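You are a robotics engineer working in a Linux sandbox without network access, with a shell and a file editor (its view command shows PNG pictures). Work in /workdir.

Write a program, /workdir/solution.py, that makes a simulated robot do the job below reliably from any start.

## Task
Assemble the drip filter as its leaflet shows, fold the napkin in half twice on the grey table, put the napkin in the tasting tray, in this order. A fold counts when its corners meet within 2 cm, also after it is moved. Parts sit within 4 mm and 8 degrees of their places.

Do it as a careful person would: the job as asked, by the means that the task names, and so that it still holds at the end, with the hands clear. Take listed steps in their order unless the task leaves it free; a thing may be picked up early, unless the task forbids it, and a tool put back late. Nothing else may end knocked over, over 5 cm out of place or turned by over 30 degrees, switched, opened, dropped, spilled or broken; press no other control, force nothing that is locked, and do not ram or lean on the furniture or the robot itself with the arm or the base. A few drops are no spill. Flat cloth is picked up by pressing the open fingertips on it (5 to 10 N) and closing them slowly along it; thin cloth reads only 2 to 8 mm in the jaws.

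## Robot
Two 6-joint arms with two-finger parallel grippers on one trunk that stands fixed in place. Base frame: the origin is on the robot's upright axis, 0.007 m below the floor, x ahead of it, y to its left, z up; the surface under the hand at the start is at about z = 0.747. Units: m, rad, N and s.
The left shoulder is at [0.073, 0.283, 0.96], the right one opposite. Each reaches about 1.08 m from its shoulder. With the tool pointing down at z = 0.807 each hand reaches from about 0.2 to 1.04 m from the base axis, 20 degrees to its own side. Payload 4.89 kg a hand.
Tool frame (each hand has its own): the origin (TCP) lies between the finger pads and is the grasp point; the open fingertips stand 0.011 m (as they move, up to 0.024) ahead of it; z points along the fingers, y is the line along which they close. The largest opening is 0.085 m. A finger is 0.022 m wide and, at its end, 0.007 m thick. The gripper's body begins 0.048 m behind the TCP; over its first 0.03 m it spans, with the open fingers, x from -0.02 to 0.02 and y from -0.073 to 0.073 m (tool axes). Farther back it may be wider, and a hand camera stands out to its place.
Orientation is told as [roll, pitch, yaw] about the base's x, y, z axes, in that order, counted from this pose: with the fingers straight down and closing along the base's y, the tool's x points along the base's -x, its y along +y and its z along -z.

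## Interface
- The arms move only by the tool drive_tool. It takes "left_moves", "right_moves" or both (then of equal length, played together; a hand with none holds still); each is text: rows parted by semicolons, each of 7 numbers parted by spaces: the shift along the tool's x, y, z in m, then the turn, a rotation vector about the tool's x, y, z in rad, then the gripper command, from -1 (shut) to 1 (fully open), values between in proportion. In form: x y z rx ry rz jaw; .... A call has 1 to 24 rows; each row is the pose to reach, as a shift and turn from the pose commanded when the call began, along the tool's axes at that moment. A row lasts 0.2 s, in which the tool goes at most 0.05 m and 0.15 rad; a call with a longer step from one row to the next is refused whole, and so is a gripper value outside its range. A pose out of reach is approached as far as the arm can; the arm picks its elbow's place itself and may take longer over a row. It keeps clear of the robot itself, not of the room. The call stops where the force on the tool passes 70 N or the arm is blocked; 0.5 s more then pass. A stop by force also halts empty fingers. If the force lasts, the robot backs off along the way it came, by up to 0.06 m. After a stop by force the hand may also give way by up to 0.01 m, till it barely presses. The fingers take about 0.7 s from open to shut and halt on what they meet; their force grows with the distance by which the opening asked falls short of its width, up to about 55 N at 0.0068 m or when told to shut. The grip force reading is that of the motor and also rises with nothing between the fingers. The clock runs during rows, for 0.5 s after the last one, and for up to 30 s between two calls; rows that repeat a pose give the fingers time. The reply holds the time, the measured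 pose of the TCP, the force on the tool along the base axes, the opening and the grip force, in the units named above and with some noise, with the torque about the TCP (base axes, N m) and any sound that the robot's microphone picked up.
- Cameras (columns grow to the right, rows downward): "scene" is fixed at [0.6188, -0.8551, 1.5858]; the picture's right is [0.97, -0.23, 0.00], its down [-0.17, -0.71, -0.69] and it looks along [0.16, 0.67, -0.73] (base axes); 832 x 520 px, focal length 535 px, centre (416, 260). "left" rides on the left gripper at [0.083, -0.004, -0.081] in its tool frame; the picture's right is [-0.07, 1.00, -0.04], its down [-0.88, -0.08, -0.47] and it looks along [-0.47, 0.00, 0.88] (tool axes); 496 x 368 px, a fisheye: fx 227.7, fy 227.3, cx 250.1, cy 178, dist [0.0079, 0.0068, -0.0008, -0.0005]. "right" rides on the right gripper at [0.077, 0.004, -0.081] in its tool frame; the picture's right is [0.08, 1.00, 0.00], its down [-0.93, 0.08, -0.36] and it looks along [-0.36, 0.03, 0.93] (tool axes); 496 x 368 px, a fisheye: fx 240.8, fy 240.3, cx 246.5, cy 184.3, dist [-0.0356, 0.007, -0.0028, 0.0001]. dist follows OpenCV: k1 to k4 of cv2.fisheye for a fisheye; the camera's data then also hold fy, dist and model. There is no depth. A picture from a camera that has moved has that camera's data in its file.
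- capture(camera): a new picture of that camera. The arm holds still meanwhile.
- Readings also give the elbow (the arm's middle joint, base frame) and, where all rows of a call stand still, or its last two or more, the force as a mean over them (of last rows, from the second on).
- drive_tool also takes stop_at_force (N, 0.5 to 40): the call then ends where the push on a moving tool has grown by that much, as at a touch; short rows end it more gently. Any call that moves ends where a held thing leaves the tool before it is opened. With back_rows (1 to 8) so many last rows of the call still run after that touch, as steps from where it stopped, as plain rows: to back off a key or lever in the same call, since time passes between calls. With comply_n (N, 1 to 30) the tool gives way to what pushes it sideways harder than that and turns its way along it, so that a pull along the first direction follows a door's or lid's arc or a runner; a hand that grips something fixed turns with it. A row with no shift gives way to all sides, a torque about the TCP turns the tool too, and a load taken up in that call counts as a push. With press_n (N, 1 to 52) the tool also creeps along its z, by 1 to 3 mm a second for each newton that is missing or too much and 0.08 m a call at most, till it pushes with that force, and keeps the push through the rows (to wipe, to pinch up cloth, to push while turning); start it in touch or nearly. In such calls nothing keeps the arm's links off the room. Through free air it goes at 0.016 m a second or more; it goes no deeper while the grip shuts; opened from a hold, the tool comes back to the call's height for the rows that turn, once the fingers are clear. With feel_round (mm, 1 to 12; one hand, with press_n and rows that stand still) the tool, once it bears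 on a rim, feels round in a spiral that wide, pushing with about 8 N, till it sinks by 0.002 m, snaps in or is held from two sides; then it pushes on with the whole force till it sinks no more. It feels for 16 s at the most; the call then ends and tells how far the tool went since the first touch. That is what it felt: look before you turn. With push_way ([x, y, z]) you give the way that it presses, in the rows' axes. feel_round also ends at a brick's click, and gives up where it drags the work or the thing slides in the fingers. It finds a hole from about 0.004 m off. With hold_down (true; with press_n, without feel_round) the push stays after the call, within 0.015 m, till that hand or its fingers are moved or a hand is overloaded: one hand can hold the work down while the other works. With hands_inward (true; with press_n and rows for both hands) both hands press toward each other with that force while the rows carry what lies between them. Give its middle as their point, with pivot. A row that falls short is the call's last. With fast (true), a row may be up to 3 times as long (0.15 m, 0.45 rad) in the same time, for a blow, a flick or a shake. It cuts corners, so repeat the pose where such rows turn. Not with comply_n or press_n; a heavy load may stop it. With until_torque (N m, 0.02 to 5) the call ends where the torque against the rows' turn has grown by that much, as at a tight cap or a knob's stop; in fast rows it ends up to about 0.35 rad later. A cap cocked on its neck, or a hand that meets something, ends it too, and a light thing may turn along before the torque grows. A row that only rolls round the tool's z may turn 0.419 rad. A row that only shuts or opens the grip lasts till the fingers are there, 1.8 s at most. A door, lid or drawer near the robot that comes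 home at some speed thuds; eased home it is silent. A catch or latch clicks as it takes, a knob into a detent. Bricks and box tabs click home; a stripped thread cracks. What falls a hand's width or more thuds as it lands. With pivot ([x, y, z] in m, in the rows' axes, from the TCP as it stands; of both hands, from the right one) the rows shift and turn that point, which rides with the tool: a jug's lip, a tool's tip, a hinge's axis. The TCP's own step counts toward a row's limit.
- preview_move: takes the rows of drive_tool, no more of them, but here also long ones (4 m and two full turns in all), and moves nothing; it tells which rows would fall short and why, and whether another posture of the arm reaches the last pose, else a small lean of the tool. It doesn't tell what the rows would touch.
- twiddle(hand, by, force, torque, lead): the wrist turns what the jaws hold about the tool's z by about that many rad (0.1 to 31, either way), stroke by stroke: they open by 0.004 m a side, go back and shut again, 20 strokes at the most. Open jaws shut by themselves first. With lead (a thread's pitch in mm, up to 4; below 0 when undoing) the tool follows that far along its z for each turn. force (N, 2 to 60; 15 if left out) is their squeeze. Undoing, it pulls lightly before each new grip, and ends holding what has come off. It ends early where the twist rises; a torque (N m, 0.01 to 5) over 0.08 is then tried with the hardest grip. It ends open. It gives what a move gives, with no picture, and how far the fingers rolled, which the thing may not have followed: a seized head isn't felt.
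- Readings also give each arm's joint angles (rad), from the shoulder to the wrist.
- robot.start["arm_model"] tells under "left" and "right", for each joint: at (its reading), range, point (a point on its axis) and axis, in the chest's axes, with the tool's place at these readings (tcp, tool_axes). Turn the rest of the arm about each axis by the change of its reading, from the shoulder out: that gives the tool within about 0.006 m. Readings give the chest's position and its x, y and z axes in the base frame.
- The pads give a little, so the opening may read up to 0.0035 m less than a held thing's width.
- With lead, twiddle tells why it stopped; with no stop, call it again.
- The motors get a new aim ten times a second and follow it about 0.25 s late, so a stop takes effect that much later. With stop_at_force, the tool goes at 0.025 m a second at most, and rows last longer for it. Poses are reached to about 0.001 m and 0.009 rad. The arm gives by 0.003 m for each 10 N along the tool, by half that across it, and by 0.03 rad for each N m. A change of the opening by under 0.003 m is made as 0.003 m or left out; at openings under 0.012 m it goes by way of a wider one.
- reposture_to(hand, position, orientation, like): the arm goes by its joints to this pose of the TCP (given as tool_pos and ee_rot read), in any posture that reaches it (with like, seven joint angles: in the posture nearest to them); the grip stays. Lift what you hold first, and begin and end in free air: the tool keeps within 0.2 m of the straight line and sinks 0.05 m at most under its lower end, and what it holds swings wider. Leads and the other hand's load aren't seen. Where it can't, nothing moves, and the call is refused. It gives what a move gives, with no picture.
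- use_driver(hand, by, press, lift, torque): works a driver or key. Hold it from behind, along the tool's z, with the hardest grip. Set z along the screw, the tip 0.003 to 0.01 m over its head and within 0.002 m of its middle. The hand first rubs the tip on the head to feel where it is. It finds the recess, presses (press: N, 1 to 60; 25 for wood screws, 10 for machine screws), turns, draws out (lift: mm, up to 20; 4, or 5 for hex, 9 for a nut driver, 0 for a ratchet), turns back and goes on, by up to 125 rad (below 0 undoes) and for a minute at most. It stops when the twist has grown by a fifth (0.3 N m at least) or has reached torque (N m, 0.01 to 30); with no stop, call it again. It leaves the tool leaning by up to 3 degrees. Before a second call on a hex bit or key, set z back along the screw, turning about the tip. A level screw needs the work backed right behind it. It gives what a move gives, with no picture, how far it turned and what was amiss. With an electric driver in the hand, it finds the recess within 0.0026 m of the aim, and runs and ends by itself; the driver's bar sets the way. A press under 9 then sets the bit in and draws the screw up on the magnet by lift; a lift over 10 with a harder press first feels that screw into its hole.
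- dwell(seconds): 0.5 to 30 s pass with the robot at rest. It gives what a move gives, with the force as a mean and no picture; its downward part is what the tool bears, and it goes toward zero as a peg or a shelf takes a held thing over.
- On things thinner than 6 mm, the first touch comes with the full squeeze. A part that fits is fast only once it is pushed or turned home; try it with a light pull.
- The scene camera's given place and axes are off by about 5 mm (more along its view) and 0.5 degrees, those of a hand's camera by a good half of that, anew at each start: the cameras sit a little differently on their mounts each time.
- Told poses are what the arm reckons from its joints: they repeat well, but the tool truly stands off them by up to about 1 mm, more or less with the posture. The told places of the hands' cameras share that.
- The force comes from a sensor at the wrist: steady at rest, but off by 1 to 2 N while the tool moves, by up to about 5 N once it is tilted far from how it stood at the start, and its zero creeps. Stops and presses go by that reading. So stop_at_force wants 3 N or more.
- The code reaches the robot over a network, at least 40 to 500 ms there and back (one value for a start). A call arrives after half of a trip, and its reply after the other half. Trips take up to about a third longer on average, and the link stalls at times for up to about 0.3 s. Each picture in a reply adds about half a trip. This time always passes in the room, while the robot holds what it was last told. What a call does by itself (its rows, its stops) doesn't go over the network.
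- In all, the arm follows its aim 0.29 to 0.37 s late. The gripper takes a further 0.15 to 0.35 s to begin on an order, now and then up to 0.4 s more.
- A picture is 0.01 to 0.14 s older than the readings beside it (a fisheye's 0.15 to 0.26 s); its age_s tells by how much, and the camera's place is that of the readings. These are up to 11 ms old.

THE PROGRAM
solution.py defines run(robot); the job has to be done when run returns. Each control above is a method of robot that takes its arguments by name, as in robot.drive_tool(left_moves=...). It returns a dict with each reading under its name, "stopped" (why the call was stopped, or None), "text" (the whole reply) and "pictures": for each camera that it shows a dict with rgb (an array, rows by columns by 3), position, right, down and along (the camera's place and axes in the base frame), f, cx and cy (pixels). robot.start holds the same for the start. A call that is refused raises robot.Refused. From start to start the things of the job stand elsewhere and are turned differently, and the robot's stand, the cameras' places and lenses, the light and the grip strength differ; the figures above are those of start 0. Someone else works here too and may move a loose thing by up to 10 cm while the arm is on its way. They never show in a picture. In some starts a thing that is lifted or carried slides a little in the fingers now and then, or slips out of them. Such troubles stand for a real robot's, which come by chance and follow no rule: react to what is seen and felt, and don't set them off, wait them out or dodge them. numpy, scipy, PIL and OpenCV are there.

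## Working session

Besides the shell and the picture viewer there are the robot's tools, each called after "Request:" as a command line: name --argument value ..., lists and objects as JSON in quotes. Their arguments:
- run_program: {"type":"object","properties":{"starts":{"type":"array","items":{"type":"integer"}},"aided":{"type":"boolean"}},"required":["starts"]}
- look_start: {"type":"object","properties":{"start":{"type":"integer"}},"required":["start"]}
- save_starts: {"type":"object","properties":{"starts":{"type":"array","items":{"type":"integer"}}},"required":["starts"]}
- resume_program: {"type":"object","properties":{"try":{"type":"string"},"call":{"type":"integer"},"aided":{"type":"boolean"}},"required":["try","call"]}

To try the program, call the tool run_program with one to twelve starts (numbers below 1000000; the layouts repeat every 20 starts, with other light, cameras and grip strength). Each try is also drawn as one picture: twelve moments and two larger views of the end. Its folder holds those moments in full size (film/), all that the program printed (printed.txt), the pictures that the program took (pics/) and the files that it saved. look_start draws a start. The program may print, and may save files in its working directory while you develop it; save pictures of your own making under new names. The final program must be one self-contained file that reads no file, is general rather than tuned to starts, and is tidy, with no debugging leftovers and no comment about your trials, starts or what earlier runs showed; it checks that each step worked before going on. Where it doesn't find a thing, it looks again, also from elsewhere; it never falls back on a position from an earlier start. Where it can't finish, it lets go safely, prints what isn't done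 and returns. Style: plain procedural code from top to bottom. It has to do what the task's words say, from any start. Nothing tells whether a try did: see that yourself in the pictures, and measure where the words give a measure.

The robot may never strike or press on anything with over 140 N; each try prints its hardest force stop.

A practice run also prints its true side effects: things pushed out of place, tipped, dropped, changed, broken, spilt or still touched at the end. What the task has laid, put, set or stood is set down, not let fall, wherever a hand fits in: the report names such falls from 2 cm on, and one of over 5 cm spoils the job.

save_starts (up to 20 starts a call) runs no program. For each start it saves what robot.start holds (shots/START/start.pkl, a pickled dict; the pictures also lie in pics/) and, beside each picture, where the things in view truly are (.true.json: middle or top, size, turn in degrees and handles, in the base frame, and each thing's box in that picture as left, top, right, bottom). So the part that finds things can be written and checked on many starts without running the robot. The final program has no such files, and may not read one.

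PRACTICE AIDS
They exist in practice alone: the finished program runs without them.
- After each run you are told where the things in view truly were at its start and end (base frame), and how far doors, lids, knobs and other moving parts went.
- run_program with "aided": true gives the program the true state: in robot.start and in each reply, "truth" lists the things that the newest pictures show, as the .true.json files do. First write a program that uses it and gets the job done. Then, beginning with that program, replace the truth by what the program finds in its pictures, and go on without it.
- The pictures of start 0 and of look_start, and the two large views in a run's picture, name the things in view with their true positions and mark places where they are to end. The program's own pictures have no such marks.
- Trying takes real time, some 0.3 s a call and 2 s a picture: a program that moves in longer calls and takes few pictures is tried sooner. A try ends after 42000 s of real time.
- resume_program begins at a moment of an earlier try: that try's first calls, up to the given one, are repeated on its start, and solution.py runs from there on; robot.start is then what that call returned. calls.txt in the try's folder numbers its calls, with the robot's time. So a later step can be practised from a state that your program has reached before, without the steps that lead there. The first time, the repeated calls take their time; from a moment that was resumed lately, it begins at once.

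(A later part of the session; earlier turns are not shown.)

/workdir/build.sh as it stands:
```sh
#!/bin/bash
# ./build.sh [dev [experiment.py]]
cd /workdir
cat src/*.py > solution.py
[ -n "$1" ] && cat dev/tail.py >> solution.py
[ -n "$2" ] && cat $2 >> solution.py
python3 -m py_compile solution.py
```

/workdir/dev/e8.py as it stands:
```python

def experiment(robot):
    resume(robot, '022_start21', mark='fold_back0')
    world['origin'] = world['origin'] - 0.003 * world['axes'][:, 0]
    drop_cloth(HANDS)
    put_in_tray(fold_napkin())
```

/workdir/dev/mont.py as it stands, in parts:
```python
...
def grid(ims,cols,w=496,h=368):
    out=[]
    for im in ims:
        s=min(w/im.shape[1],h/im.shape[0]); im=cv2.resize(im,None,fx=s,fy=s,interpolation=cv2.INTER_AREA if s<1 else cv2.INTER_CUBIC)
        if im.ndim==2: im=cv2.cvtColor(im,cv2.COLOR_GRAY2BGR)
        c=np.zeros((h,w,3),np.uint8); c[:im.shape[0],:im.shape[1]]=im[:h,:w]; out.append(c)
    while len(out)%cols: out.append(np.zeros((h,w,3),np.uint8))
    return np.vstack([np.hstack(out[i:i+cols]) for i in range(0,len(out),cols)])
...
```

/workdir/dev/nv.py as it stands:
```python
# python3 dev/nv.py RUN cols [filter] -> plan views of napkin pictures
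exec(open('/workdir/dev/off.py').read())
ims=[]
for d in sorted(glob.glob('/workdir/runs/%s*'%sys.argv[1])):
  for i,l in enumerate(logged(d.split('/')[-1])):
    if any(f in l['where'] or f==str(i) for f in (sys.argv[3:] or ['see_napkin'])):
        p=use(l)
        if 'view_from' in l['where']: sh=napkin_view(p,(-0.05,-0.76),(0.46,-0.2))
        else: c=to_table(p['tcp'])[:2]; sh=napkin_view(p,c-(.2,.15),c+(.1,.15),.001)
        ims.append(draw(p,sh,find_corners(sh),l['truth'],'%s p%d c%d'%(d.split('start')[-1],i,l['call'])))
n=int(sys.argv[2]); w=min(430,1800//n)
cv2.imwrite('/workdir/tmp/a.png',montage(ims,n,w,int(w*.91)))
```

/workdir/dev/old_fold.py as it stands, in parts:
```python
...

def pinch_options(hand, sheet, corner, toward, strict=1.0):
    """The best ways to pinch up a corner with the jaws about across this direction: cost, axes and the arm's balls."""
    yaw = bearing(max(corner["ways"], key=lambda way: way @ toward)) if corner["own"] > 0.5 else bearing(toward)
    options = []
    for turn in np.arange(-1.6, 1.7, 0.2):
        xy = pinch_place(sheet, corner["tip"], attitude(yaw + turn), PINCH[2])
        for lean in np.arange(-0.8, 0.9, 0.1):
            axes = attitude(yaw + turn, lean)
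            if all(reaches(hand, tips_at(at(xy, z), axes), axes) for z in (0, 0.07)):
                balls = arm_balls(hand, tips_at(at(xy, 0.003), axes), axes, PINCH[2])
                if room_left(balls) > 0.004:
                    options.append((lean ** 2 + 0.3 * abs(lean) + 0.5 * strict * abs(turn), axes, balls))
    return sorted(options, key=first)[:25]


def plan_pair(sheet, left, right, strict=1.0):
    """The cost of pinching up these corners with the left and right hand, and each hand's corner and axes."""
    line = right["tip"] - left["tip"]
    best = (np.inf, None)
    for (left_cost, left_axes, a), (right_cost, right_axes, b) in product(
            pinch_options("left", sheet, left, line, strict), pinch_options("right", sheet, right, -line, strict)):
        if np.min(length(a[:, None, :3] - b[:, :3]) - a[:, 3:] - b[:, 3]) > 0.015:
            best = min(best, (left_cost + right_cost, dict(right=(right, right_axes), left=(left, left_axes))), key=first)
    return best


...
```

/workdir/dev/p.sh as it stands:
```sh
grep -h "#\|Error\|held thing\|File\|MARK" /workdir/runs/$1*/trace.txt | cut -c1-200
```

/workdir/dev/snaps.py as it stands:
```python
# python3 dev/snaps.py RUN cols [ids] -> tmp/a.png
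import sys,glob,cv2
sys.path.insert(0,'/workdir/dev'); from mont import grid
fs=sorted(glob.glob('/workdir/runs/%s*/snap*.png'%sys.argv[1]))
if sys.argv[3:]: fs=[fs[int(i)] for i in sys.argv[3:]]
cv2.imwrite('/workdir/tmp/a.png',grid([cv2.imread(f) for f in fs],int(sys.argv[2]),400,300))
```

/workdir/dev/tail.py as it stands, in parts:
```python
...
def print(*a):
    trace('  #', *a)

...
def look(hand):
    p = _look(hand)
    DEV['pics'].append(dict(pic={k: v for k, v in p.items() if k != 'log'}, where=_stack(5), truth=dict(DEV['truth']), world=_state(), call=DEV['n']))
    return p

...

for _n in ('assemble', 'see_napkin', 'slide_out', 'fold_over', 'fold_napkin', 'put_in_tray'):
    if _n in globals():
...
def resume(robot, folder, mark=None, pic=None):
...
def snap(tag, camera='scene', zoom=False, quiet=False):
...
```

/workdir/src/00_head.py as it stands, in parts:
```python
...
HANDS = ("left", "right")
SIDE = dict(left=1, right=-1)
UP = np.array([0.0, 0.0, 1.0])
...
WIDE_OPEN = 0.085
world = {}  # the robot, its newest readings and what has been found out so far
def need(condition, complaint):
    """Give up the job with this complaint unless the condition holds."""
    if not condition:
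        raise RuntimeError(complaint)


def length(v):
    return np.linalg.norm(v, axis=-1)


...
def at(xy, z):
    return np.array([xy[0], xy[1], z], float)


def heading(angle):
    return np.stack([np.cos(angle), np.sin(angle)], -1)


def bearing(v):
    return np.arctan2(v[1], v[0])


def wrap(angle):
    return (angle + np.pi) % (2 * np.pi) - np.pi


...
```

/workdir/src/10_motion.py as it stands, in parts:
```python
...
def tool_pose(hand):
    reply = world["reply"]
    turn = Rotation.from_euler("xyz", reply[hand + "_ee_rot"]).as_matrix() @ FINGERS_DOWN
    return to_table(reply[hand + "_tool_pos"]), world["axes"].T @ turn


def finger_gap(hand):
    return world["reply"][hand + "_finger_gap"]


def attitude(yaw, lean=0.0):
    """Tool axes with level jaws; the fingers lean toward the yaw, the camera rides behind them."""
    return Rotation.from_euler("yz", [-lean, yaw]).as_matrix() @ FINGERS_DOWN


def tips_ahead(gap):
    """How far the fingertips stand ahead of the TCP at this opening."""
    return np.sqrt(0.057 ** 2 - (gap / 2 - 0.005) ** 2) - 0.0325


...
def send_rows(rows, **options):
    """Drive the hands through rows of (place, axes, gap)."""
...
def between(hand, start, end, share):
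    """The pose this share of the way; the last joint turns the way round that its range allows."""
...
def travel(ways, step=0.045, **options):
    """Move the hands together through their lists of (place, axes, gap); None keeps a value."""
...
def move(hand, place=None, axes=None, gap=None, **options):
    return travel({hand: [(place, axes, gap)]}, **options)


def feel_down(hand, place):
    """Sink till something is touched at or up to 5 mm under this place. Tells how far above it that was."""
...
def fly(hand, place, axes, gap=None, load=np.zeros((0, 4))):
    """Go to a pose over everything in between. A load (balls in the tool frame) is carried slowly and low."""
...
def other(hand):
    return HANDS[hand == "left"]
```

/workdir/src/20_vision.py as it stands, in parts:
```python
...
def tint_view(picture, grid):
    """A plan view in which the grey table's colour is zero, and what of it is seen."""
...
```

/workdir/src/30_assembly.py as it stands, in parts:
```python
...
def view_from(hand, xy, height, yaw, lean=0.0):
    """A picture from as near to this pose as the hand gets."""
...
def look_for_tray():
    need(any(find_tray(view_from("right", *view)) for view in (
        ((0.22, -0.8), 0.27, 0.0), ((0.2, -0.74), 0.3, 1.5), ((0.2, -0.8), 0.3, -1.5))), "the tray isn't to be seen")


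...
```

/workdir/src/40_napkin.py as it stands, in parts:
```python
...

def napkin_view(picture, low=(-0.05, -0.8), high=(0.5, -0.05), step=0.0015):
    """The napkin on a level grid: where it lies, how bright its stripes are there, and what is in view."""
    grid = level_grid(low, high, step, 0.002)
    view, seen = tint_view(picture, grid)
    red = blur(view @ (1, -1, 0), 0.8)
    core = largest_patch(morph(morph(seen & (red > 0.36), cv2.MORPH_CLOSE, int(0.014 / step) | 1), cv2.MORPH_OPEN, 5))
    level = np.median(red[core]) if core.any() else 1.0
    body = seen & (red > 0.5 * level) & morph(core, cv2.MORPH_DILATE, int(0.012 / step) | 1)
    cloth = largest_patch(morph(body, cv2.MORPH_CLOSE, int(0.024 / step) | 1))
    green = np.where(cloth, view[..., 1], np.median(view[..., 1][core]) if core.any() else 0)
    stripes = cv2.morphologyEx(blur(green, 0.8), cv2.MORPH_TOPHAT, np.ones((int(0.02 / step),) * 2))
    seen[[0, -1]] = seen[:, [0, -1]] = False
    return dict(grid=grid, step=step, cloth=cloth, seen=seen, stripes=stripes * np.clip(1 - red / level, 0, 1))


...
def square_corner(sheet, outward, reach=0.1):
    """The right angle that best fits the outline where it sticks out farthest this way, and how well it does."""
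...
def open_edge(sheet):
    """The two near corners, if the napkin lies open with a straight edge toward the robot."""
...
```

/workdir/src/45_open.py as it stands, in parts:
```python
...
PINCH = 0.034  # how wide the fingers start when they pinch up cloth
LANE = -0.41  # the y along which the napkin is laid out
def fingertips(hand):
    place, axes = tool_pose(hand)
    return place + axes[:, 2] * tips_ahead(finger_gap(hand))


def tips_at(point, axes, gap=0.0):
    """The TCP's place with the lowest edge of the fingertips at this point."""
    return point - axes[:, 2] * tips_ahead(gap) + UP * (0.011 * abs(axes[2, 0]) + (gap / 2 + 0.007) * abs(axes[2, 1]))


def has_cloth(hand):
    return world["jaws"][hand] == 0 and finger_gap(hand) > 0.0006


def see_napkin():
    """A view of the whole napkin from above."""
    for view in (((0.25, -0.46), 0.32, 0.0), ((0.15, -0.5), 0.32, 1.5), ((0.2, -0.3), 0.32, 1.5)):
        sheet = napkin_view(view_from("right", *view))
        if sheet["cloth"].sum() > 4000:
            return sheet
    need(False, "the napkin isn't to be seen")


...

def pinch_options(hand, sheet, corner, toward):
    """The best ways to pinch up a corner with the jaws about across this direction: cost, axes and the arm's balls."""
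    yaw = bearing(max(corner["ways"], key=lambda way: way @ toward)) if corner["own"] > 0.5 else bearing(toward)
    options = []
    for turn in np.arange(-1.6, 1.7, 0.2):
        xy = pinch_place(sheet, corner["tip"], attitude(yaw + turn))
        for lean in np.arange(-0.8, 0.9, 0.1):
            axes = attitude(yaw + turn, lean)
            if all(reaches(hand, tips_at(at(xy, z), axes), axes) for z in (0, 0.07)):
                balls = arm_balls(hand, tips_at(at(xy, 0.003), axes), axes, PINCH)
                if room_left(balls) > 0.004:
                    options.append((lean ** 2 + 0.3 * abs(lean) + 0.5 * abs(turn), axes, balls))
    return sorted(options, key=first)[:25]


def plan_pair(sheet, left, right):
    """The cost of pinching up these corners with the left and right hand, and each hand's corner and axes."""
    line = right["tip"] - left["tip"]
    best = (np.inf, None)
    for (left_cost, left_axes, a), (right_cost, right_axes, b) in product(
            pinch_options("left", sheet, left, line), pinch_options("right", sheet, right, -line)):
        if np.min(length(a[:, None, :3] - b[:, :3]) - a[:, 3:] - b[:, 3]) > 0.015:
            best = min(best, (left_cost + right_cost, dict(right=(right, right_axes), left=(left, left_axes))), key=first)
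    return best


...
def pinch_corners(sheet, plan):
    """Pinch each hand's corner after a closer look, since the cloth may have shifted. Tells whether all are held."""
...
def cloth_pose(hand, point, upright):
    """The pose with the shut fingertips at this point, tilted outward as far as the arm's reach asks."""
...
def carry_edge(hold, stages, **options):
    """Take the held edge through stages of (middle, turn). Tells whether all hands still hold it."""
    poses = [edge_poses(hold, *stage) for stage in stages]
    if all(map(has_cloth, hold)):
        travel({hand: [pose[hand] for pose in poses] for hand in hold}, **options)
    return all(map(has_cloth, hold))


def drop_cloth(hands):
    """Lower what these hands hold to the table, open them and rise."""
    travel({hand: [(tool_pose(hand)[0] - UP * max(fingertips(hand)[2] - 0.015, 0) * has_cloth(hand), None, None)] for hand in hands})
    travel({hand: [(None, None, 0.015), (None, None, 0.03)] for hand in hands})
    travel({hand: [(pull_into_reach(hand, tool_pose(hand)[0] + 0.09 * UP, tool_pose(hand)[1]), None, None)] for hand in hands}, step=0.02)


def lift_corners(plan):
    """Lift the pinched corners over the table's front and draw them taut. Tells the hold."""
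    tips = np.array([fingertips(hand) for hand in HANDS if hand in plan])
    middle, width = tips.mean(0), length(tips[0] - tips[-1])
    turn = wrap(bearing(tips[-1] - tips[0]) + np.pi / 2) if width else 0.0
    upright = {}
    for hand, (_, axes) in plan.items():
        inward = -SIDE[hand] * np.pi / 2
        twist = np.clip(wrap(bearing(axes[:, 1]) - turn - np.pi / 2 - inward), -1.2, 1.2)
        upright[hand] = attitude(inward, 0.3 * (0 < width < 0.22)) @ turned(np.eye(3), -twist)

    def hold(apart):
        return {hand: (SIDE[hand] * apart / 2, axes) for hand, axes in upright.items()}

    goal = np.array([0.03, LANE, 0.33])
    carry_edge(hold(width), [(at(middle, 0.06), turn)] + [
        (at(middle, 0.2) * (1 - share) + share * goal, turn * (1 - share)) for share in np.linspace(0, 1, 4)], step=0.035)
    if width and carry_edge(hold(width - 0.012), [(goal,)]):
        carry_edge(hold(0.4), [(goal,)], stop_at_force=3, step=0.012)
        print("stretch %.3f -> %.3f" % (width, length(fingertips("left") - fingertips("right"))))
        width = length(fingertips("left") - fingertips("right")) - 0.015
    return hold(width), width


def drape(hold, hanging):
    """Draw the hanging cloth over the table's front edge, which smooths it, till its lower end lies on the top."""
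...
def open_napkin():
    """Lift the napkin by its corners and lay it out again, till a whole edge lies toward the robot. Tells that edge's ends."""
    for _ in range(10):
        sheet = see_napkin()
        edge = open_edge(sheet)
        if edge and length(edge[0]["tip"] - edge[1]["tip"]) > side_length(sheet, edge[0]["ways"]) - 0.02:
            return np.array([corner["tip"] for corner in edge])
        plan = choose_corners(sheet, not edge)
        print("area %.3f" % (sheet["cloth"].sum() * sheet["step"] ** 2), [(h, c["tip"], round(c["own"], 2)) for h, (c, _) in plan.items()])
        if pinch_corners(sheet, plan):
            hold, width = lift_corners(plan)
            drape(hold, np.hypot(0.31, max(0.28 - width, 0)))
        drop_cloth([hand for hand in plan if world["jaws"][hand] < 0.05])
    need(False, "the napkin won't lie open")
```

View /workdir/tmp/a.png

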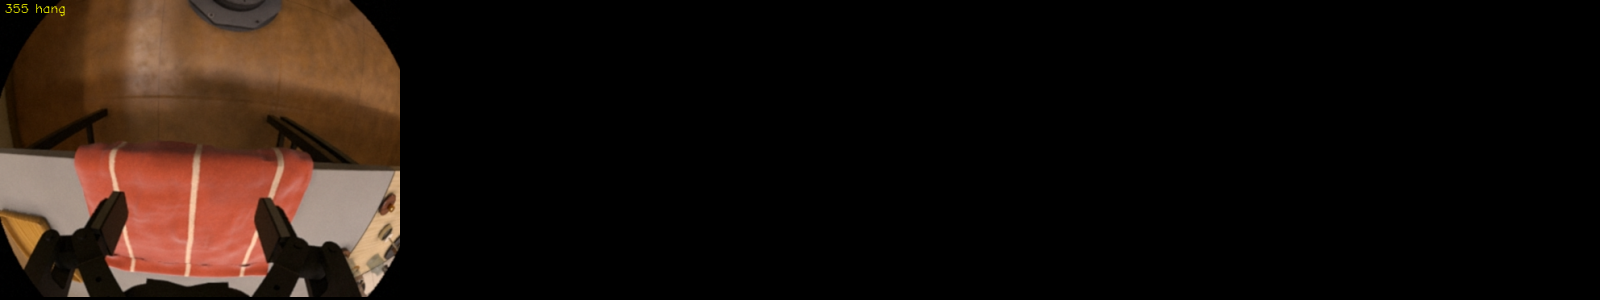

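```bash
cd /workdir; python3 - <<'E'
s=open('src/45_open.py').read()
s=s.replace('''def lift_corners(plan):
    """Lift the pinched corners over the table's front and draw them taut. Tells the hold."""''','''def lift_corners(plan, stretch):
    """Lift the pinched corners over the table's front and, if asked, draw them taut. Tells the hold and its width."""''')
s=s.replace('if width and carry_edge(hold(width - 0.012)','if width and stretch and carry_edge(hold(width - 0.012)')
s=s.replace('lift_corners(plan)','lift_corners(plan, True)')
s=s.replace('''Tells that edge's ends."""''','''Tells the view of it."""''').replace('return np.array([corner["tip"] for corner in edge])','return sheet')
s=s.replace('def pinch_options(hand, sheet, corner, toward):','def pinch_options(hand, sheet, corner, toward, strict=1.0):').replace('0.5 * abs(turn)','0.5 * strict * abs(turn)')
s=s.replace('def plan_pair(sheet, left, right):','def plan_pair(sheet, left, right, strict=1.0):').replace('left, line), pinch_options("right", sheet, right, -line)','left, line, strict), pinch_options("right", sheet, right, -line, strict)')
open('src/45_open.py','w').write(s)
n=open('src/40_napkin.py').read()
n=n.replace('''    view, seen = tint_view(picture, grid)
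    red =''','''    view, seen = tint_view(picture, grid)
    seen &= grid[..., 0] > 0
    red =''').replace('low=(-0.05, -0.8)','low=(-0.02, -0.8)')
open('src/40_napkin.py','w').write(n)
open('src/47_fold.py','w').write('''# ---------------------------------------------------------------- the first fold

def smooth_out(hand, outward):
    """Let a pinch go on the table: the inner finger pins the cloth while the outer one strokes the ridge flat."""
    feel_down(hand, tool_pose(hand)[0] - UP * (fingertips(hand)[2] - 0.002))
    place, axes = tool_pose(hand)
    rows = [(place + at(outward * gap / 2, 0) + axes[:, 2] * (tips_ahead(0) - tips_ahead(gap)), axes, gap)
            for gap in np.linspace(0.004, PINCH + 0.008, 9)]
    send_rows({hand: rows}, press_n=2, push_way=list(-axes[2]))
    move(hand, tool_pose(hand)[0] + 0.03 * UP, step=0.01)


def trailing_corner(hand):
    """The corner on this hand's side at the near end of the draped cloth."""
    sheet = napkin_view(look(hand), (-0.02, LANE - 0.3), (0.2, LANE + 0.3), 0.001)
    return square_corner(sheet, SIDE[hand] * 0.75 * np.pi, 0.07)


def fold_back(hold, width):
    """Lay the pinched corners onto those at the draped cloth's near end. Tells whether these were fit for it."""
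    if not carry_edge(hold, [((0.22, LANE, 0.12),)], step=0.025):
        return False
    ends = [trailing_corner(hand) for hand in HANDS]
    line = ends[1]["tip"] - ends[0]["tip"]
    print("ends", [(e["tip"], round(e["own"], 2)) for e in ends], width)
    if min(end["own"] for end in ends) < 0.6 or abs(length(line) - width - 0.03) > 0.025:
        return False
    turn = wrap(bearing(line) + np.pi / 2)
    middle = ends[0]["tip"] + line / 2 + (PINCH + 0.006) * heading(turn)
    if not carry_edge(hold, [(at(middle + 0.04 * heading(turn), 0.075), turn)]
                      + [(at(middle, z), turn) for z in (0.045, 0.04, 0.01)], step=0.012):
        return False
    snap('down', 'right')
    for hand in HANDS:
        smooth_out(hand, -heading(turn))
    return True


def fold_once(sheet):
    """Fold the open napkin in half by its near corners. Tells whether the hands got through with it."""
    plan = plan_pair(sheet, *open_edge(sheet), 6)[1]
    folded = False
    if pinch_corners(sheet, plan):
        hold, width = lift_corners(plan, False)
        folded = drape(hold, width + 0.015) and fold_back(hold, width)
    drop_cloth([hand for hand in plan if world["jaws"][hand] < 0.05])
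    return folded


# ---------------------------------------------------------------- the second fold and the tray

# A pinch from above would lift only the top layer. So an edge is slid out over the table's front
# and gripped by its faces, one finger above the other.
OVERHANG = 0.031
GRIP_LINE = -0.006  # the fingertips' x in that grip
GRIP_TILT = 1.1


def nosing(tilt, turn=0.0):
    """The right hand's axes in that grip, tilted by so much from straight down toward the table's back."""
    return Rotation.from_euler("yz", [-tilt, turn]).as_matrix() @ attitude(np.pi / 2)


def lower_finger_at(point, axes, gap):
    """The pose in which the lower finger's pad ends at this point."""
    return point - axes[:, 2] * tips_ahead(gap) - axes[:, 1] * gap / 2, axes, gap


def four_corners(sheet):
    """The folded napkin's corners: near left, near right, far right and far left."""
    corners = np.array([square_corner(sheet, angle * np.pi)["tip"] for angle in (0.75, -0.75, -0.25, 0.25)])
    print("sides", length(corners - np.roll(corners, -1, 0)))
    return corners


def slide(xy, yaw, goal, goal_yaw):
    """Press the open fingers lightly on the napkin there, and slide it along with them."""
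    place = tips_at(at(xy, 0.002), attitude(yaw), WIDE_OPEN)
    fly("right", place + 0.025 * UP, attitude(yaw), WIDE_OPEN)
    feel_down("right", place)
    start = (*tool_pose("right"), WIDE_OPEN)
    end = (at(goal, start[0][2]), attitude(goal_yaw), WIDE_OPEN)
    send_rows({"right": [between("right", start, end, share) for share in np.linspace(0, 1, 24)]}, press_n=3)
    move("right", tool_pose("right")[0] + 0.05 * UP)


def slide_out(corners):
    """Slide the napkin till the edge between its first two corners overhangs. Tells where that edge's ends would be if it stood out level."""
    depths = length(corners[[3, 2]] - corners[:2])
    for _ in range(4):
        turn = bearing(corners[2:].mean(0) - corners[:2].mean(0))
        print("slide", corners[:2].mean(0), turn)
        if abs(corners[:2, 0].mean() + OVERHANG) < 0.006 and abs(turn) < 0.08:
            return corners[:2]
        behind, yaw = (depths.mean() / 2, np.pi / 2) if depths.mean() > 0.24 else (0.06, 0.0)
        slide(corners[:2].mean(0) + behind * heading(turn), yaw + turn, (behind - OVERHANG, LANE + 0.02), yaw - 0.06 * turn)
        sheet = napkin_view(view_from("right", (depths.mean() - 0.06, LANE + 0.02), 0.2, np.pi / 2))
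        snap("slid", "right")
        far = np.array([square_corner(sheet, angle * np.pi)["tip"] for angle in (0.25, -0.25)])
        ways = [square_corner(sheet, side * 0.25 * np.pi, 0.7 * depths.mean())["ways"][side < 0 and 1 or 0] for side in (1, -1)]
        corners = np.vstack([far + depths[:, None] * ways, far[::-1]])
    need(False, "the napkin won't slide to the table's edge")


def grip_edge(y):
    """Come up under the overhanging edge at this y, shut the fingers on it and lift. Tells whether it is held."""
    def poses(stages):
        return {"right": [lower_finger_at((x, y, z), nosing(GRIP_TILT), gap) for x, z, gap in stages]}

    travel(poses([(-0.05, 0.06, 0.07), (-0.05, -0.036, 0.07)]))
    snap("approach", "right")
    travel(poses([(-0.005, -0.036, 0.07), (-0.004, -0.012, 0.06), (GRIP_LINE, 0.002, 0.05)]), step=0.012)
    travel(poses([(GRIP_LINE, 0.003, gap) for gap in np.linspace(0.045, 0, 10)]))
    snap("shut %.4f" % finger_gap("right"), "right")
    travel({"right": [cloth_pose("right", np.array([x, y, z]), nosing(tilt)) for x, z, tilt in ((0.01, 0.05, 1.0), (0.06, 0.19, 0.45))]}, step=0.028)
    return has_cloth("right")


def fold_again(corners):
    """Fold the doubled napkin in half by its left end. Tells whether the hand got through with it."""
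    side, inset = length(corners[1] - corners[0]), 0.068
    edge = slide_out(np.roll(corners, 1, 0))
    gripped = GRIP_LINE - edge[:, 0].mean()
    hold = dict(right=(0.0, nosing(0)))
    folded = (grip_edge(edge[1, 1] + inset) and carry_edge(hold, [((0.04, LANE, 0.33),)]) and drape(hold, side - 0.015)
              and carry_edge(hold, [((0.23, LANE, 0.13),)], step=0.025))
    if folded:
        end = trailing_corner("right")
        snap("draped", "right")
        deep, across = end["ways"]
        print("end", end["tip"], deep, end["own"], gripped)
        xy = end["tip"] + inset * across + gripped * deep
        travel({"right": [cloth_pose("right", at(xy + short * deep, z), nosing(tilt, bearing(deep)))
                          for short, z, tilt in ((0.09, 0.1, 0.5), (0.02, 0.05, 0.9), (0, 0.02, 0.9), (0, 0.008, 0.9))]}, step=0.012)
        snap("down", "right")
        travel({"right": [lower_finger_at(fingertips("right") + at(-back * deep, back / 10), tool_pose("right")[1], gap)
                          for back, gap in ((0, 0.008), (0, 0.016), (0, 0.025), (0.05, 0.025))]}, step=0.01)
    drop_cloth(hold)
    return folded


def fold_napkin():
    for _ in range(3):
        if fold_once(open_napkin()) and fold_again(four_corners(see_napkin())):
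            return four_corners(see_napkin())


def put_in_tray(corners):
    hand = "right"
    look_for_tray()
    middle, yaw, size = world["tray"]
    print(world["tray"])
    edge = slide_out(corners)
    grip_edge(edge[:, 1].mean())
    home = GRIP_LINE - edge[:, 0].mean() - length(corners[2] - corners[1]) / 2
    travel({hand: [cloth_pose(hand, at(middle + ahead * heading(yaw), z), nosing(tilt, yaw)) for ahead, z, tilt in (
        (size / 2 + 0.02, 0.2, 0.5), (size / 2 + 0.02, 0.15, 0.5), (0.03, 0.07, 0.75), (home + 0.005, 0.04, 0.75), (home, 0.016, 0.75))]}, step=0.02)
    snap("lay")
    place, axes = tool_pose(hand)
    move(hand, place + 0.008 * UP, gap=0.022)
    move(hand, place + 0.01 * UP - 0.07 * axes[:, 2], step=0.01)
    view_from("right", (0.22, -0.8), 0.27, 0.0)
    snap("end", "right")


''')
t=open('dev/tail.py').read()
t=t.replace("'slide_out', 'fold_over', ","'fold_once', 'fold_again', ")
open('dev/tail.py','w').write(t)
E
./build.sh dev dev/e8.py
```

```text
(no output)
```

Request:
resume_program --try "022_start21" --call 339 --aided true

```text
start 21: the program ran to its end; ended at 1025 s after 97 calls; force stops 0; side effects: none; picture: runs/032_start21/film.png
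truly, at the start (base frame, m): coaster middle [0.883, -0.217, 0.745], turned 8.0 degrees; tasting glass middle [0.803, 0.074, 0.78], turned 91.0 degrees; filter plate middle [0.649, -0.033, 0.747], turned 79.0 degrees; filter cup middle [0.793, -0.008, 0.765], turned 93.0 degrees; filter press middle [1.009, -0.011, 0.759], turned 173.0 degrees; filter lid middle [0.739, -0.179, 0.753], turned 1.0 degrees; napkin middle [0.768, -0.386, 0.752], its own corners [[0.743, -0.342, 0.738], [0.806, -0.292, 0.746], [0.874, -0.362, 0.738], [0.673, -0.476, 0.738]], 33% lying open; grey table top [0.897, -0.352, 0.738], turned -99.0 degrees; tasting tray top [0.75, -0.667, 0.742], turned -92.0 degrees; tasting tray middle [0.75, -0.667, 0.751], turned -92.0 degrees; tower lid middle [0.715, 0.188, 0.752], turned -91.0 degrees
truly, at the end (base frame, m): coaster middle [0.867, 0.071, 0.745], turned -10.0 degrees; tasting glass middle [0.868, 0.071, 0.786], turned 103.0 degrees; filter plate middle [0.868, 0.071, 0.831], turned 95.0 degrees; filter cup middle [0.868, 0.07, 0.857], turned 69.0 degrees; filter lid middle [0.868, 0.069, 0.892], turned 20.0 degrees; napkin middle [0.742, -0.673, 0.749], its own corners [[0.661, -0.757, 0.751], [0.656, -0.71, 0.765], [0.673, -0.745, 0.759], [0.652, -0.747, 0.743]], 27% lying open; grey table top [0.897, -0.352, 0.738], turned -99.0 degrees; tasting tray top [0.75, -0.667, 0.743], turned -92.0 degrees; tasting tray middle [0.75, -0.667, 0.751], turned -92.0 degrees
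```

```bash
cd /workdir; bash dev/p.sh 032; python3 dev/snaps.py 032 4
```

```text
MARK fold_napkin0 343 [[288, -654, 6], [280, -332, 3], [47, -331, 0], [50, -657, 0]]
MARK see_napkin0 343 [[288, -654, 6], [280, -332, 3], [47, -331, 0], [50, -657, 0]]
  # edge 0.333 side 0.327 True 1.0 1.0
MARK fold_once0 348 [[288, -654, 6], [280, -332, 3], [47, -331, 0], [50, -657, 0]]
  # edge 0.333 side 0.327 True 1.0 1.0
  # closer [-2.  5.]
  # right pinch [ 0.0741 -0.6401] 1.5
  # closer [-12.  -22.5]
  # left pinch [ 0.06   -0.3605] 3.5
  # drape (np.float64(0.2949579468942543), -0.41, np.float64(0.035))
  # ends [(array([ 0.0329, -0.2409]), np.float64(1.0)), (array([ 0.0145, -0.5655]), np.float64(1.0))] 0.2799579468942543
  # down 370 [[18, -566, 8], [37, -239, 3], [73, -250, 1], [41, -550, 1]] 0.47 top 25
MARK see_napkin1 380 [[-1, -568, 3], [35, -243, 2], [17, -250, 0], [2, -560, 5]]
  # sides [0.3284 0.1416 0.3352 0.1611]
MARK fold_again0 384 [[-1, -568, 3], [35, -243, 2], [17, -250, 0], [2, -560, 5]]
  # slide [ 0.1009 -0.2493] -1.6113694393966105
  # slid 391 [[295, -471, 3], [-20, -465, -27], [-22, -489, -3], [288, -467, 5]] 0.48 top 17
  # slide [-0.031  -0.4034] 0.04969669693910761
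  # approach 393 [[295, -471, 3], [-20, -465, -27], [-22, -489, -3], [288, -467, 5]] 0.48 top 17
  # shut 0.0020 396 [[295, -471, 3], [-27, -463, 15], [-17, -494, 14], [288, -467, 5]] 0.5 top 17
  # drape (np.float64(0.31343078613191755), -0.41, np.float64(0.035))
  # draped 403 [[30, -482, 9], [230, -432, 153], [232, -463, 141], [18, -472, 8]] 0.33 top 153
  # end [ 0.0191 -0.4823] [0.9898 0.1425] 1.0 0.024961257591834297
  # down 406 [[31, -482, 11], [20, -434, 27], [26, -463, 19], [18, -472, 10]] 0.25 top 32
MARK see_napkin2 410 [[31, -483, 10], [11, -433, 8], [27, -465, 14], [18, -473, 9]]
  # sides [0.1611 0.1588 0.1713 0.167 ]
MARK put_in_tray0 413 [[31, -483, 10], [11, -433, 8], [27, -465, 14], [18, -473, 9]]
  # (array([ 0.2537, -0.8063]), np.float64(0.12538898942582022), 0.2162885069847107)
  # slide [ 0.0133 -0.3994] 0.11876081810470003
  # slid 422 [[-24, -474, -5], [-34, -423, -14], [-25, -458, 0], [-21, -462, -28]] 0.25 top 25
  # slide [-0.0321 -0.3805] -0.03294091412743335
  # approach 424 [[-24, -474, -5], [-34, -423, -14], [-25, -458, 0], [-21, -462, -28]] 0.25 top 25
  # shut 0.0029 427 [[-32, -473, 4], [-39, -425, 22], [-25, -461, 17], [-22, -449, -33]] 0.24 top 24
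  # lay 431 [[182, -906, 23], [180, -862, 46], [193, -895, 33], [169, -885, 5]] 0.25 top 46
  # end 436 [[179, -909, 13], [167, -864, 27], [189, -896, 21], [169, -901, 5]] 0.27 top 29
MARK end 436 [[179, -909, 13], [167, -864, 27], [189, -896, 21], [169, -901, 5]]
```

View /workdir/tmp/a.png

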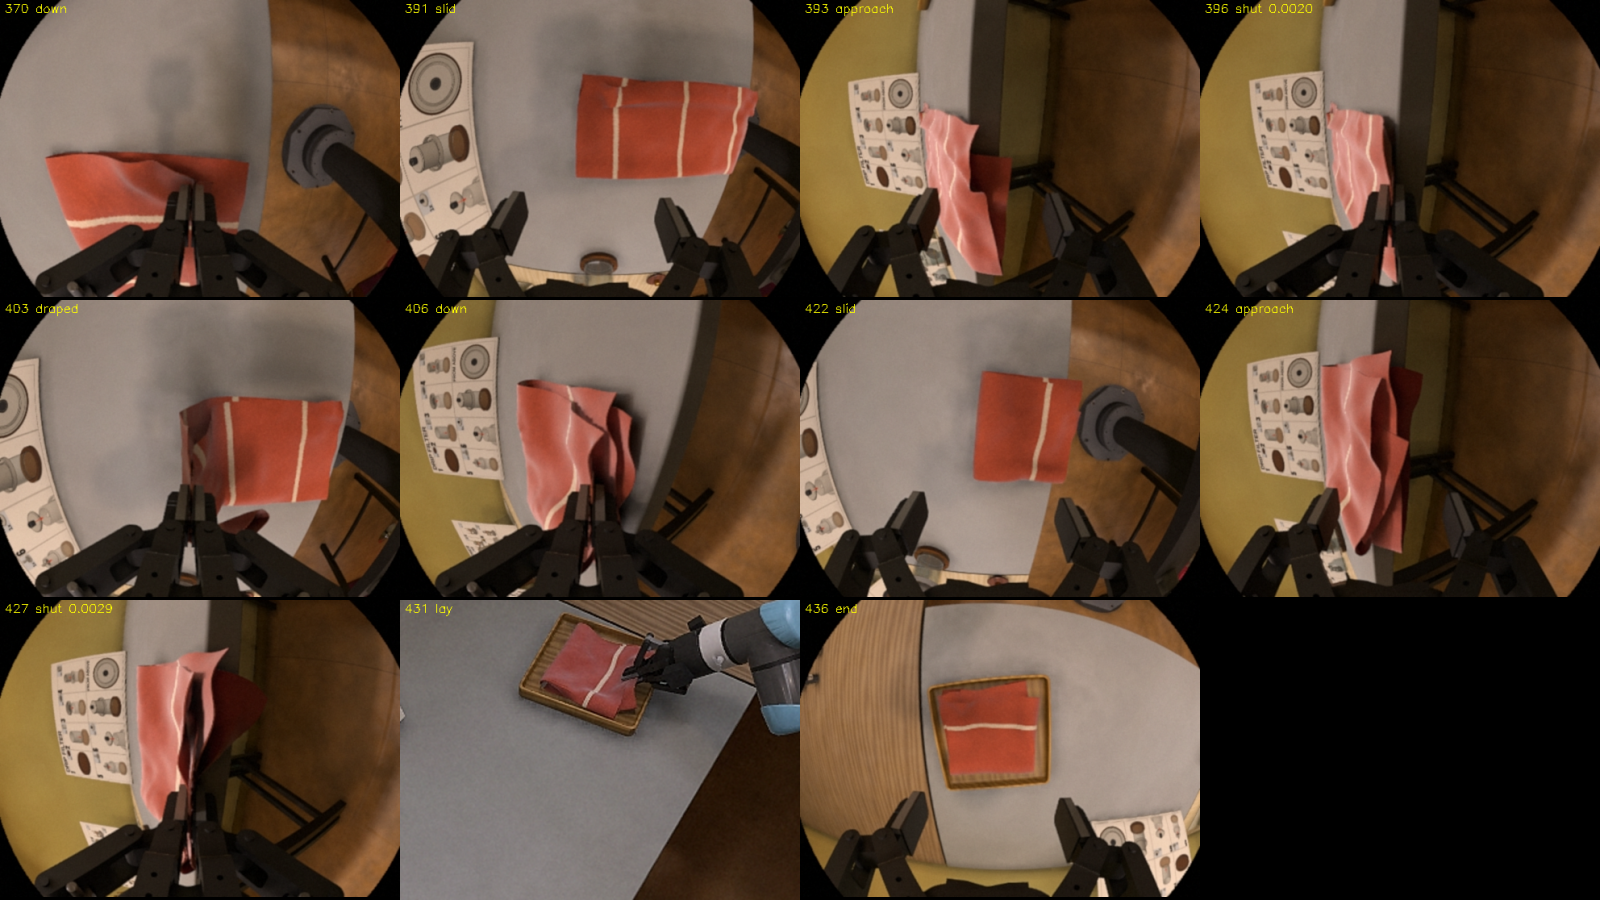

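```bash
cd /workdir && sed -n 10,50p runs/032*/trace.txt | cut -c1-150; python3 dev/nv.py 032 4 pinch_corners trailing 5
```

```text
347 808s fly<view_from<see_napkin R [ 0.25   -0.4606  0.3202] g0.0851 F[0.4, -0.7, -0.1] 
348 pic 0 right look<look<view_from
  # edge 0.333 side 0.327 True 1.0 1.0
MARK fold_once0 348 [[288, -654, 6], [280, -332, 3], [47, -331, 0], [50, -657, 0]]
  # edge 0.333 side 0.327 True 1.0 1.0
349 812s fly<pinch_corners<fold_once R [ 0.1768 -0.5365  0.1251] g0.0640 F[0.3, -0.4, 0.2] 
350 815s fly<pinch_corners<fold_once R [ 0.0779 -0.6438  0.114 ] g0.0337 F[0.1, -0.6, 0.2] 
351 pic 1 right look<look<pinch_corners
  # closer [-2.  5.]
352 816s pinch<pinch_corners<fold_once R [ 0.0735 -0.6392  0.0534] g0.0337 F[0.2, -0.5, 0.0] 
353 817s pinch<pinch_corners<fold_once R [ 0.0749 -0.6406  0.0359] g0.0337 F[0.2, -0.5, -0.1] 
354 819s feel_down<pinch<pinch_corners R [ 0.0746 -0.6399  0.0244] g0.0337 F[0.2, -0.6, 1.4] stopped in row 6 (right hand): the force on the tool chan
355 833s pinch<pinch_corners<fold_once R [ 0.0744 -0.6402  0.0253] g0.0015 F[-1.5, 0.2, 9.1] 
  # right pinch [ 0.0741 -0.6401] 1.5
356 837s fly<pinch_corners<fold_once L [-0.1062  0.0537  0.1248] g0.0664 F[0.5, 0.4, -0.3] 
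357 840s fly<pinch_corners<fold_once L [ 0.0709 -0.3421  0.1148] g0.0341 F[-0.2, 0.9, 0.0] 
358 pic 2 left look<look<pinch_corners
  # closer [-12.  -22.5]
359 842s pinch<pinch_corners<fold_once L [ 0.0607 -0.361   0.0526] g0.0341 F[0.0, 0.3, 0.6] 
360 843s pinch<pinch_corners<fold_once L [ 0.0606 -0.3611  0.0352] g0.0341 F[-0.2, 0.5, 0.3] 
361 845s feel_down<pinch<pinch_corners L [ 0.0599 -0.3601  0.0247] g0.0341 F[-0.1, 0.2, 0.9] stopped in row 6 (left hand): the force on the tool chang
362 868s pinch<pinch_corners<fold_once L [ 0.0606 -0.3607  0.0257] g0.0035 F[-0.1, -1.0, 7.4] 
  # left pinch [ 0.06   -0.3605] 3.5
363 871s carry_edge<lift_corners<fold_once L [ 0.0294 -0.2683  0.3497] g0.0015 F[0.1, 0.1, -0.6] R [ 0.029  -0.5495  0.353 ] g0.0015 F[0.5, -0.8, -0.3
  # drape (np.float64(0.2949579468942543), -0.41, np.float64(0.035))
364 874s carry_edge<drape<fold_once L [ 0.0405 -0.2714  0.0742] g0.0015 F[-0.5, 0.2, -0.4] R [ 0.0397 -0.5513  0.075 ] g0.0015 F[0.3, -0.2, -0.1] 
365 877s carry_edge<drape<fold_once L [ 0.2888 -0.2672  0.0615] g0.0015 F[0.2, -0.5, 0.0] R [ 0.2953 -0.5506  0.0595] g0.0015 F[0.2, -0.5, -0.6] 
366 878s carry_edge<fold_back<fold_once L [ 0.217  -0.2691  0.1457] g0.0015 F[0.5, 0.4, 0.0] R [ 0.2193 -0.5496  0.1447] g0.0015 F[0.5, -0.8, 0.1] 
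367 pic 3 left look<look<trailing_corner
368 pic 4 right look<look<trailing_corner
  # ends [(array([ 0.0329, -0.2409]), np.float64(1.0)), (array([ 0.0145, -0.5655]), np.float64(1.0))] 0.2799579468942543
369 884s carry_edge<fold_back<fold_once L [ 0.0714 -0.2655  0.0351] g0.0015 F[-0.1, 0.1, 0.9] R [ 0.0565 -0.5451  0.034 ] g0.0015 F[0.3, -0.2, 0.9] 
370 pic 5 right snap<fold_back<fold_once
  # down 370 [[18, -566, 8], [37, -239, 3], [73, -250, 1], [41, -550, 1]] 0.47 top 25
371 885s feel_down<smooth_out<fold_back L [ 0.0716 -0.2659  0.0292] g0.0015 F[-0.2, 0.2, 1.7] stopped in row 5 (left hand): the force on the tool chan
372 886s feel_down<smooth_out<fold_back L [ 0.0715 -0.2658  0.0292] g0.0015 F[0.0, -0.2, 1.4] stopped in row 3 (left hand): the force on the tool chan
373 889s smooth_out<fold_back<fold_once L [ 0.0504 -0.2649  0.0248] g0.0420 F[0.8, 0.8, 1.4] 
374 890s smooth_out<fold_back<fold_once L [ 0.0501 -0.2646  0.0543] g0.0420 F[0.2, 0.2, -0.6] 
375 892s feel_down<smooth_out<fold_back R [ 0.0569 -0.5447  0.0262] g0.0015 F[0.1, -0.2, 1.7] stopped in row 5 (right hand): the force on the tool cha
376 895s smooth_out<fold_back<fold_once R [ 0.0357 -0.5437  0.025 ] g0.0323 F[0.4, -0.4, 5.5] 
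377 896s smooth_out<fold_back<fold_once R [ 0.0353 -0.5439  0.0535] g0.0425 F[0.6, -0.3, -0.3] 
```

View /workdir/tmp/a.png

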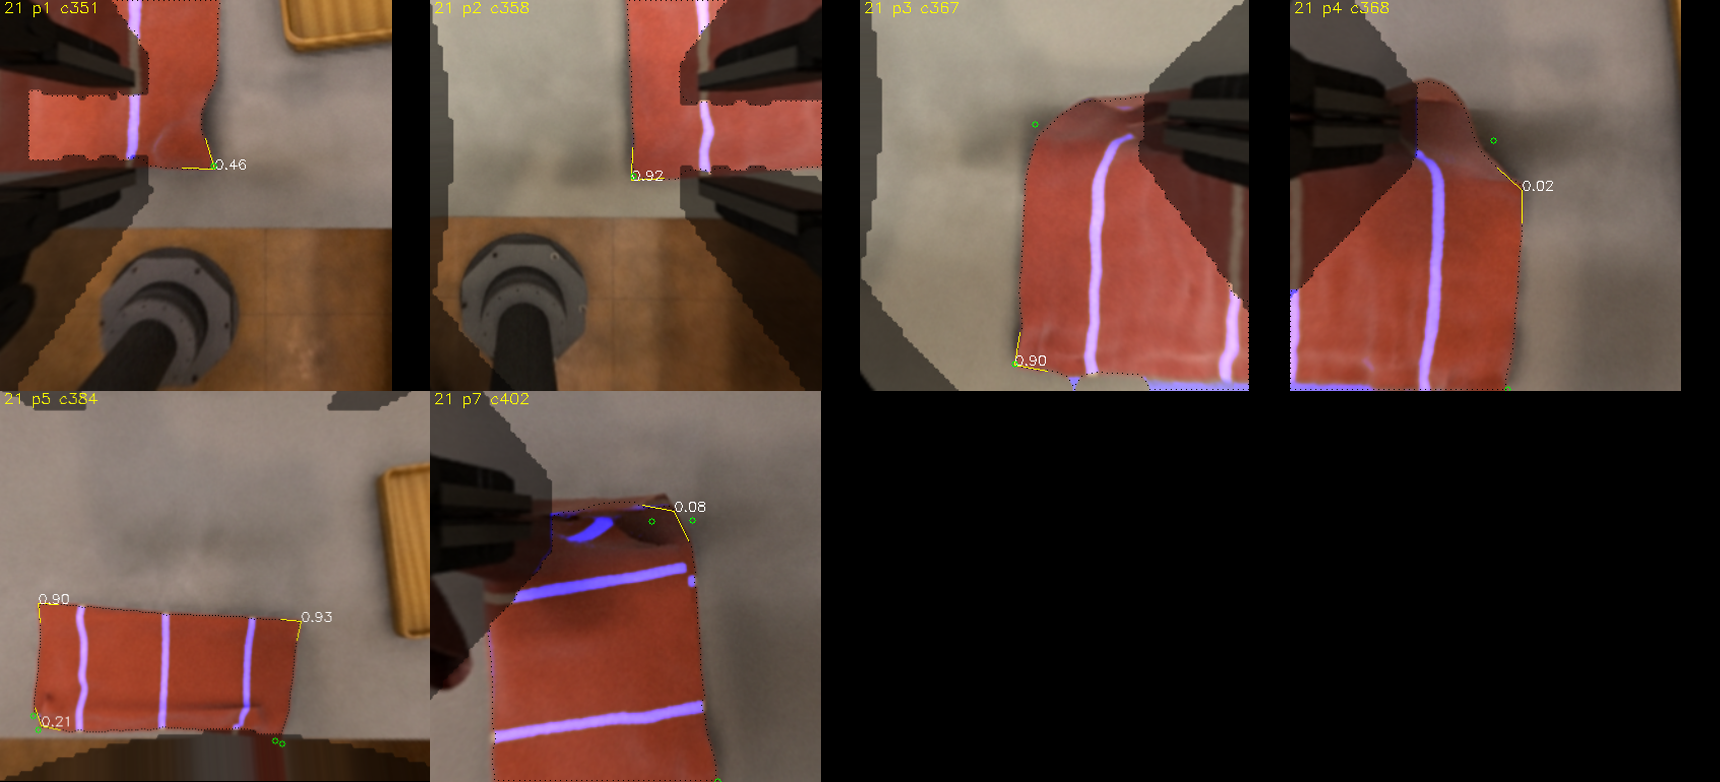

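```bash
cd /workdir; cat > dev/e12.py <<'E'

def experiment(robot):
    resume(robot, '022_start21', mark='fold_back0')
    world['origin'] = world['origin'] - 0.003 * world['axes'][:, 0]
    drop_cloth(HANDS)
    edge = np.array([[.047, -.331], [.050, -.657]]); turn = 0.009; behind = 0.07
    move('left', np.array([0.1, -0.15, 0.2]))
    fly('left', np.array([-0.03, -0.12, 0.06]), attitude(-np.pi / 2, 0.9), WIDE_OPEN)
    place = tips_at(at(edge.mean(0) + behind * heading(turn), 0.002), attitude(0), WIDE_OPEN)
    fly("right", place + 0.025 * UP, attitude(turn), WIDE_OPEN)
    feel_down("right", place)
    for over in (-0.005, 0.012, 0.016, 0.02, 0.024, 0.028, 0.032):
        move('right', at((behind - over, LANE), tool_pose('right')[0][2]), attitude(0), step=0.008, press_n=3)
        snap('%.3f' % over, 'left')
E
./build.sh dev dev/e12.py
```

```text
(no output)
```

Request:
resume_program --try "022_start21" --call 339 --aided true

```text
start 21: the program ran to its end; ended at 818 s after 22 calls; force stops 0; side effects: napkin is still touched; picture: runs/033_start21/film.png
truly, at the start (base frame, m): coaster middle [0.883, -0.217, 0.745], turned 8.0 degrees; tasting glass middle [0.803, 0.074, 0.78], turned 91.0 degrees; filter plate middle [0.649, -0.033, 0.747], turned 79.0 degrees; filter cup middle [0.793, -0.008, 0.765], turned 93.0 degrees; filter press middle [1.009, -0.011, 0.759], turned 173.0 degrees; filter lid middle [0.739, -0.179, 0.753], turned 1.0 degrees; napkin middle [0.768, -0.386, 0.752], its own corners [[0.743, -0.342, 0.738], [0.806, -0.292, 0.746], [0.874, -0.362, 0.738], [0.673, -0.476, 0.738]], 33% lying open; grey table top [0.897, -0.352, 0.738], turned -99.0 degrees; tasting tray top [0.75, -0.667, 0.742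], turned -92.0 degrees; tasting tray middle [0.75, -0.667, 0.751], turned -92.0 degrees; tower lid middle [0.715, 0.188, 0.752], turned -91.0 degrees
truly, at the end (base frame, m): coaster middle [0.867, 0.071, 0.745], turned -10.0 degrees; tasting glass middle [0.868, 0.071, 0.786], turned 103.0 degrees; filter plate middle [0.868, 0.071, 0.831], turned 95.0 degrees; filter cup middle [0.868, 0.07, 0.857], turned 69.0 degrees; filter lid middle [0.868, 0.069, 0.892], turned 20.0 degrees; napkin middle [0.684, -0.257, 0.738], its own corners [[0.744, -0.428, 0.744], [0.786, -0.111, 0.742], [0.577, -0.072, 0.712], [0.534, -0.395, 0.706]], 77% lying open; grey table top [0.897, -0.352, 0.738], turned -99.0 degrees; tasting tray top [0.75, -0.667, 0.742], turned -92.0 degrees; coffee cylinder middle [0.924, 0.145, 0.767], turned -127.0 degrees
```

```bash
cd /workdir; bash dev/p.sh 033; python3 dev/snaps.py 033 4
```

```text
  # -0.005 349 [[235, -582, 6], [246, -263, 4], [12, -245, 0], [2, -571, 0]] 0.83 top 23
  # 0.012 351 [[228, -573, 6], [224, -254, 4], [-7, -244, -3], [-9, -571, -7]] 0.83 top 23
  # 0.016 353 [[226, -572, 6], [219, -252, 4], [-10, -246, -8], [-11, -573, -12]] 0.82 top 23
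  # 0.020 355 [[223, -572, 6], [213, -251, 4], [-14, -246, -10], [-11, -573, -15]] 0.83 top 23
  # 0.024 357 [[219, -571, 6], [210, -252, 4], [-12, -247, -17], [-13, -572, -19]] 0.81 top 23
  # 0.028 359 [[215, -571, 5], [206, -251, 4], [-4, -247, -26], [-18, -574, -19]] 0.79 top 23
  # 0.032 361 [[211, -572, 6], [203, -252, 4], [-9, -246, -26], [-2, -571, -32]] 0.77 top 23
MARK end 361 [[211, -572, 6], [203, -252, 4], [-9, -246, -26], [-2, -571, -32]]
```

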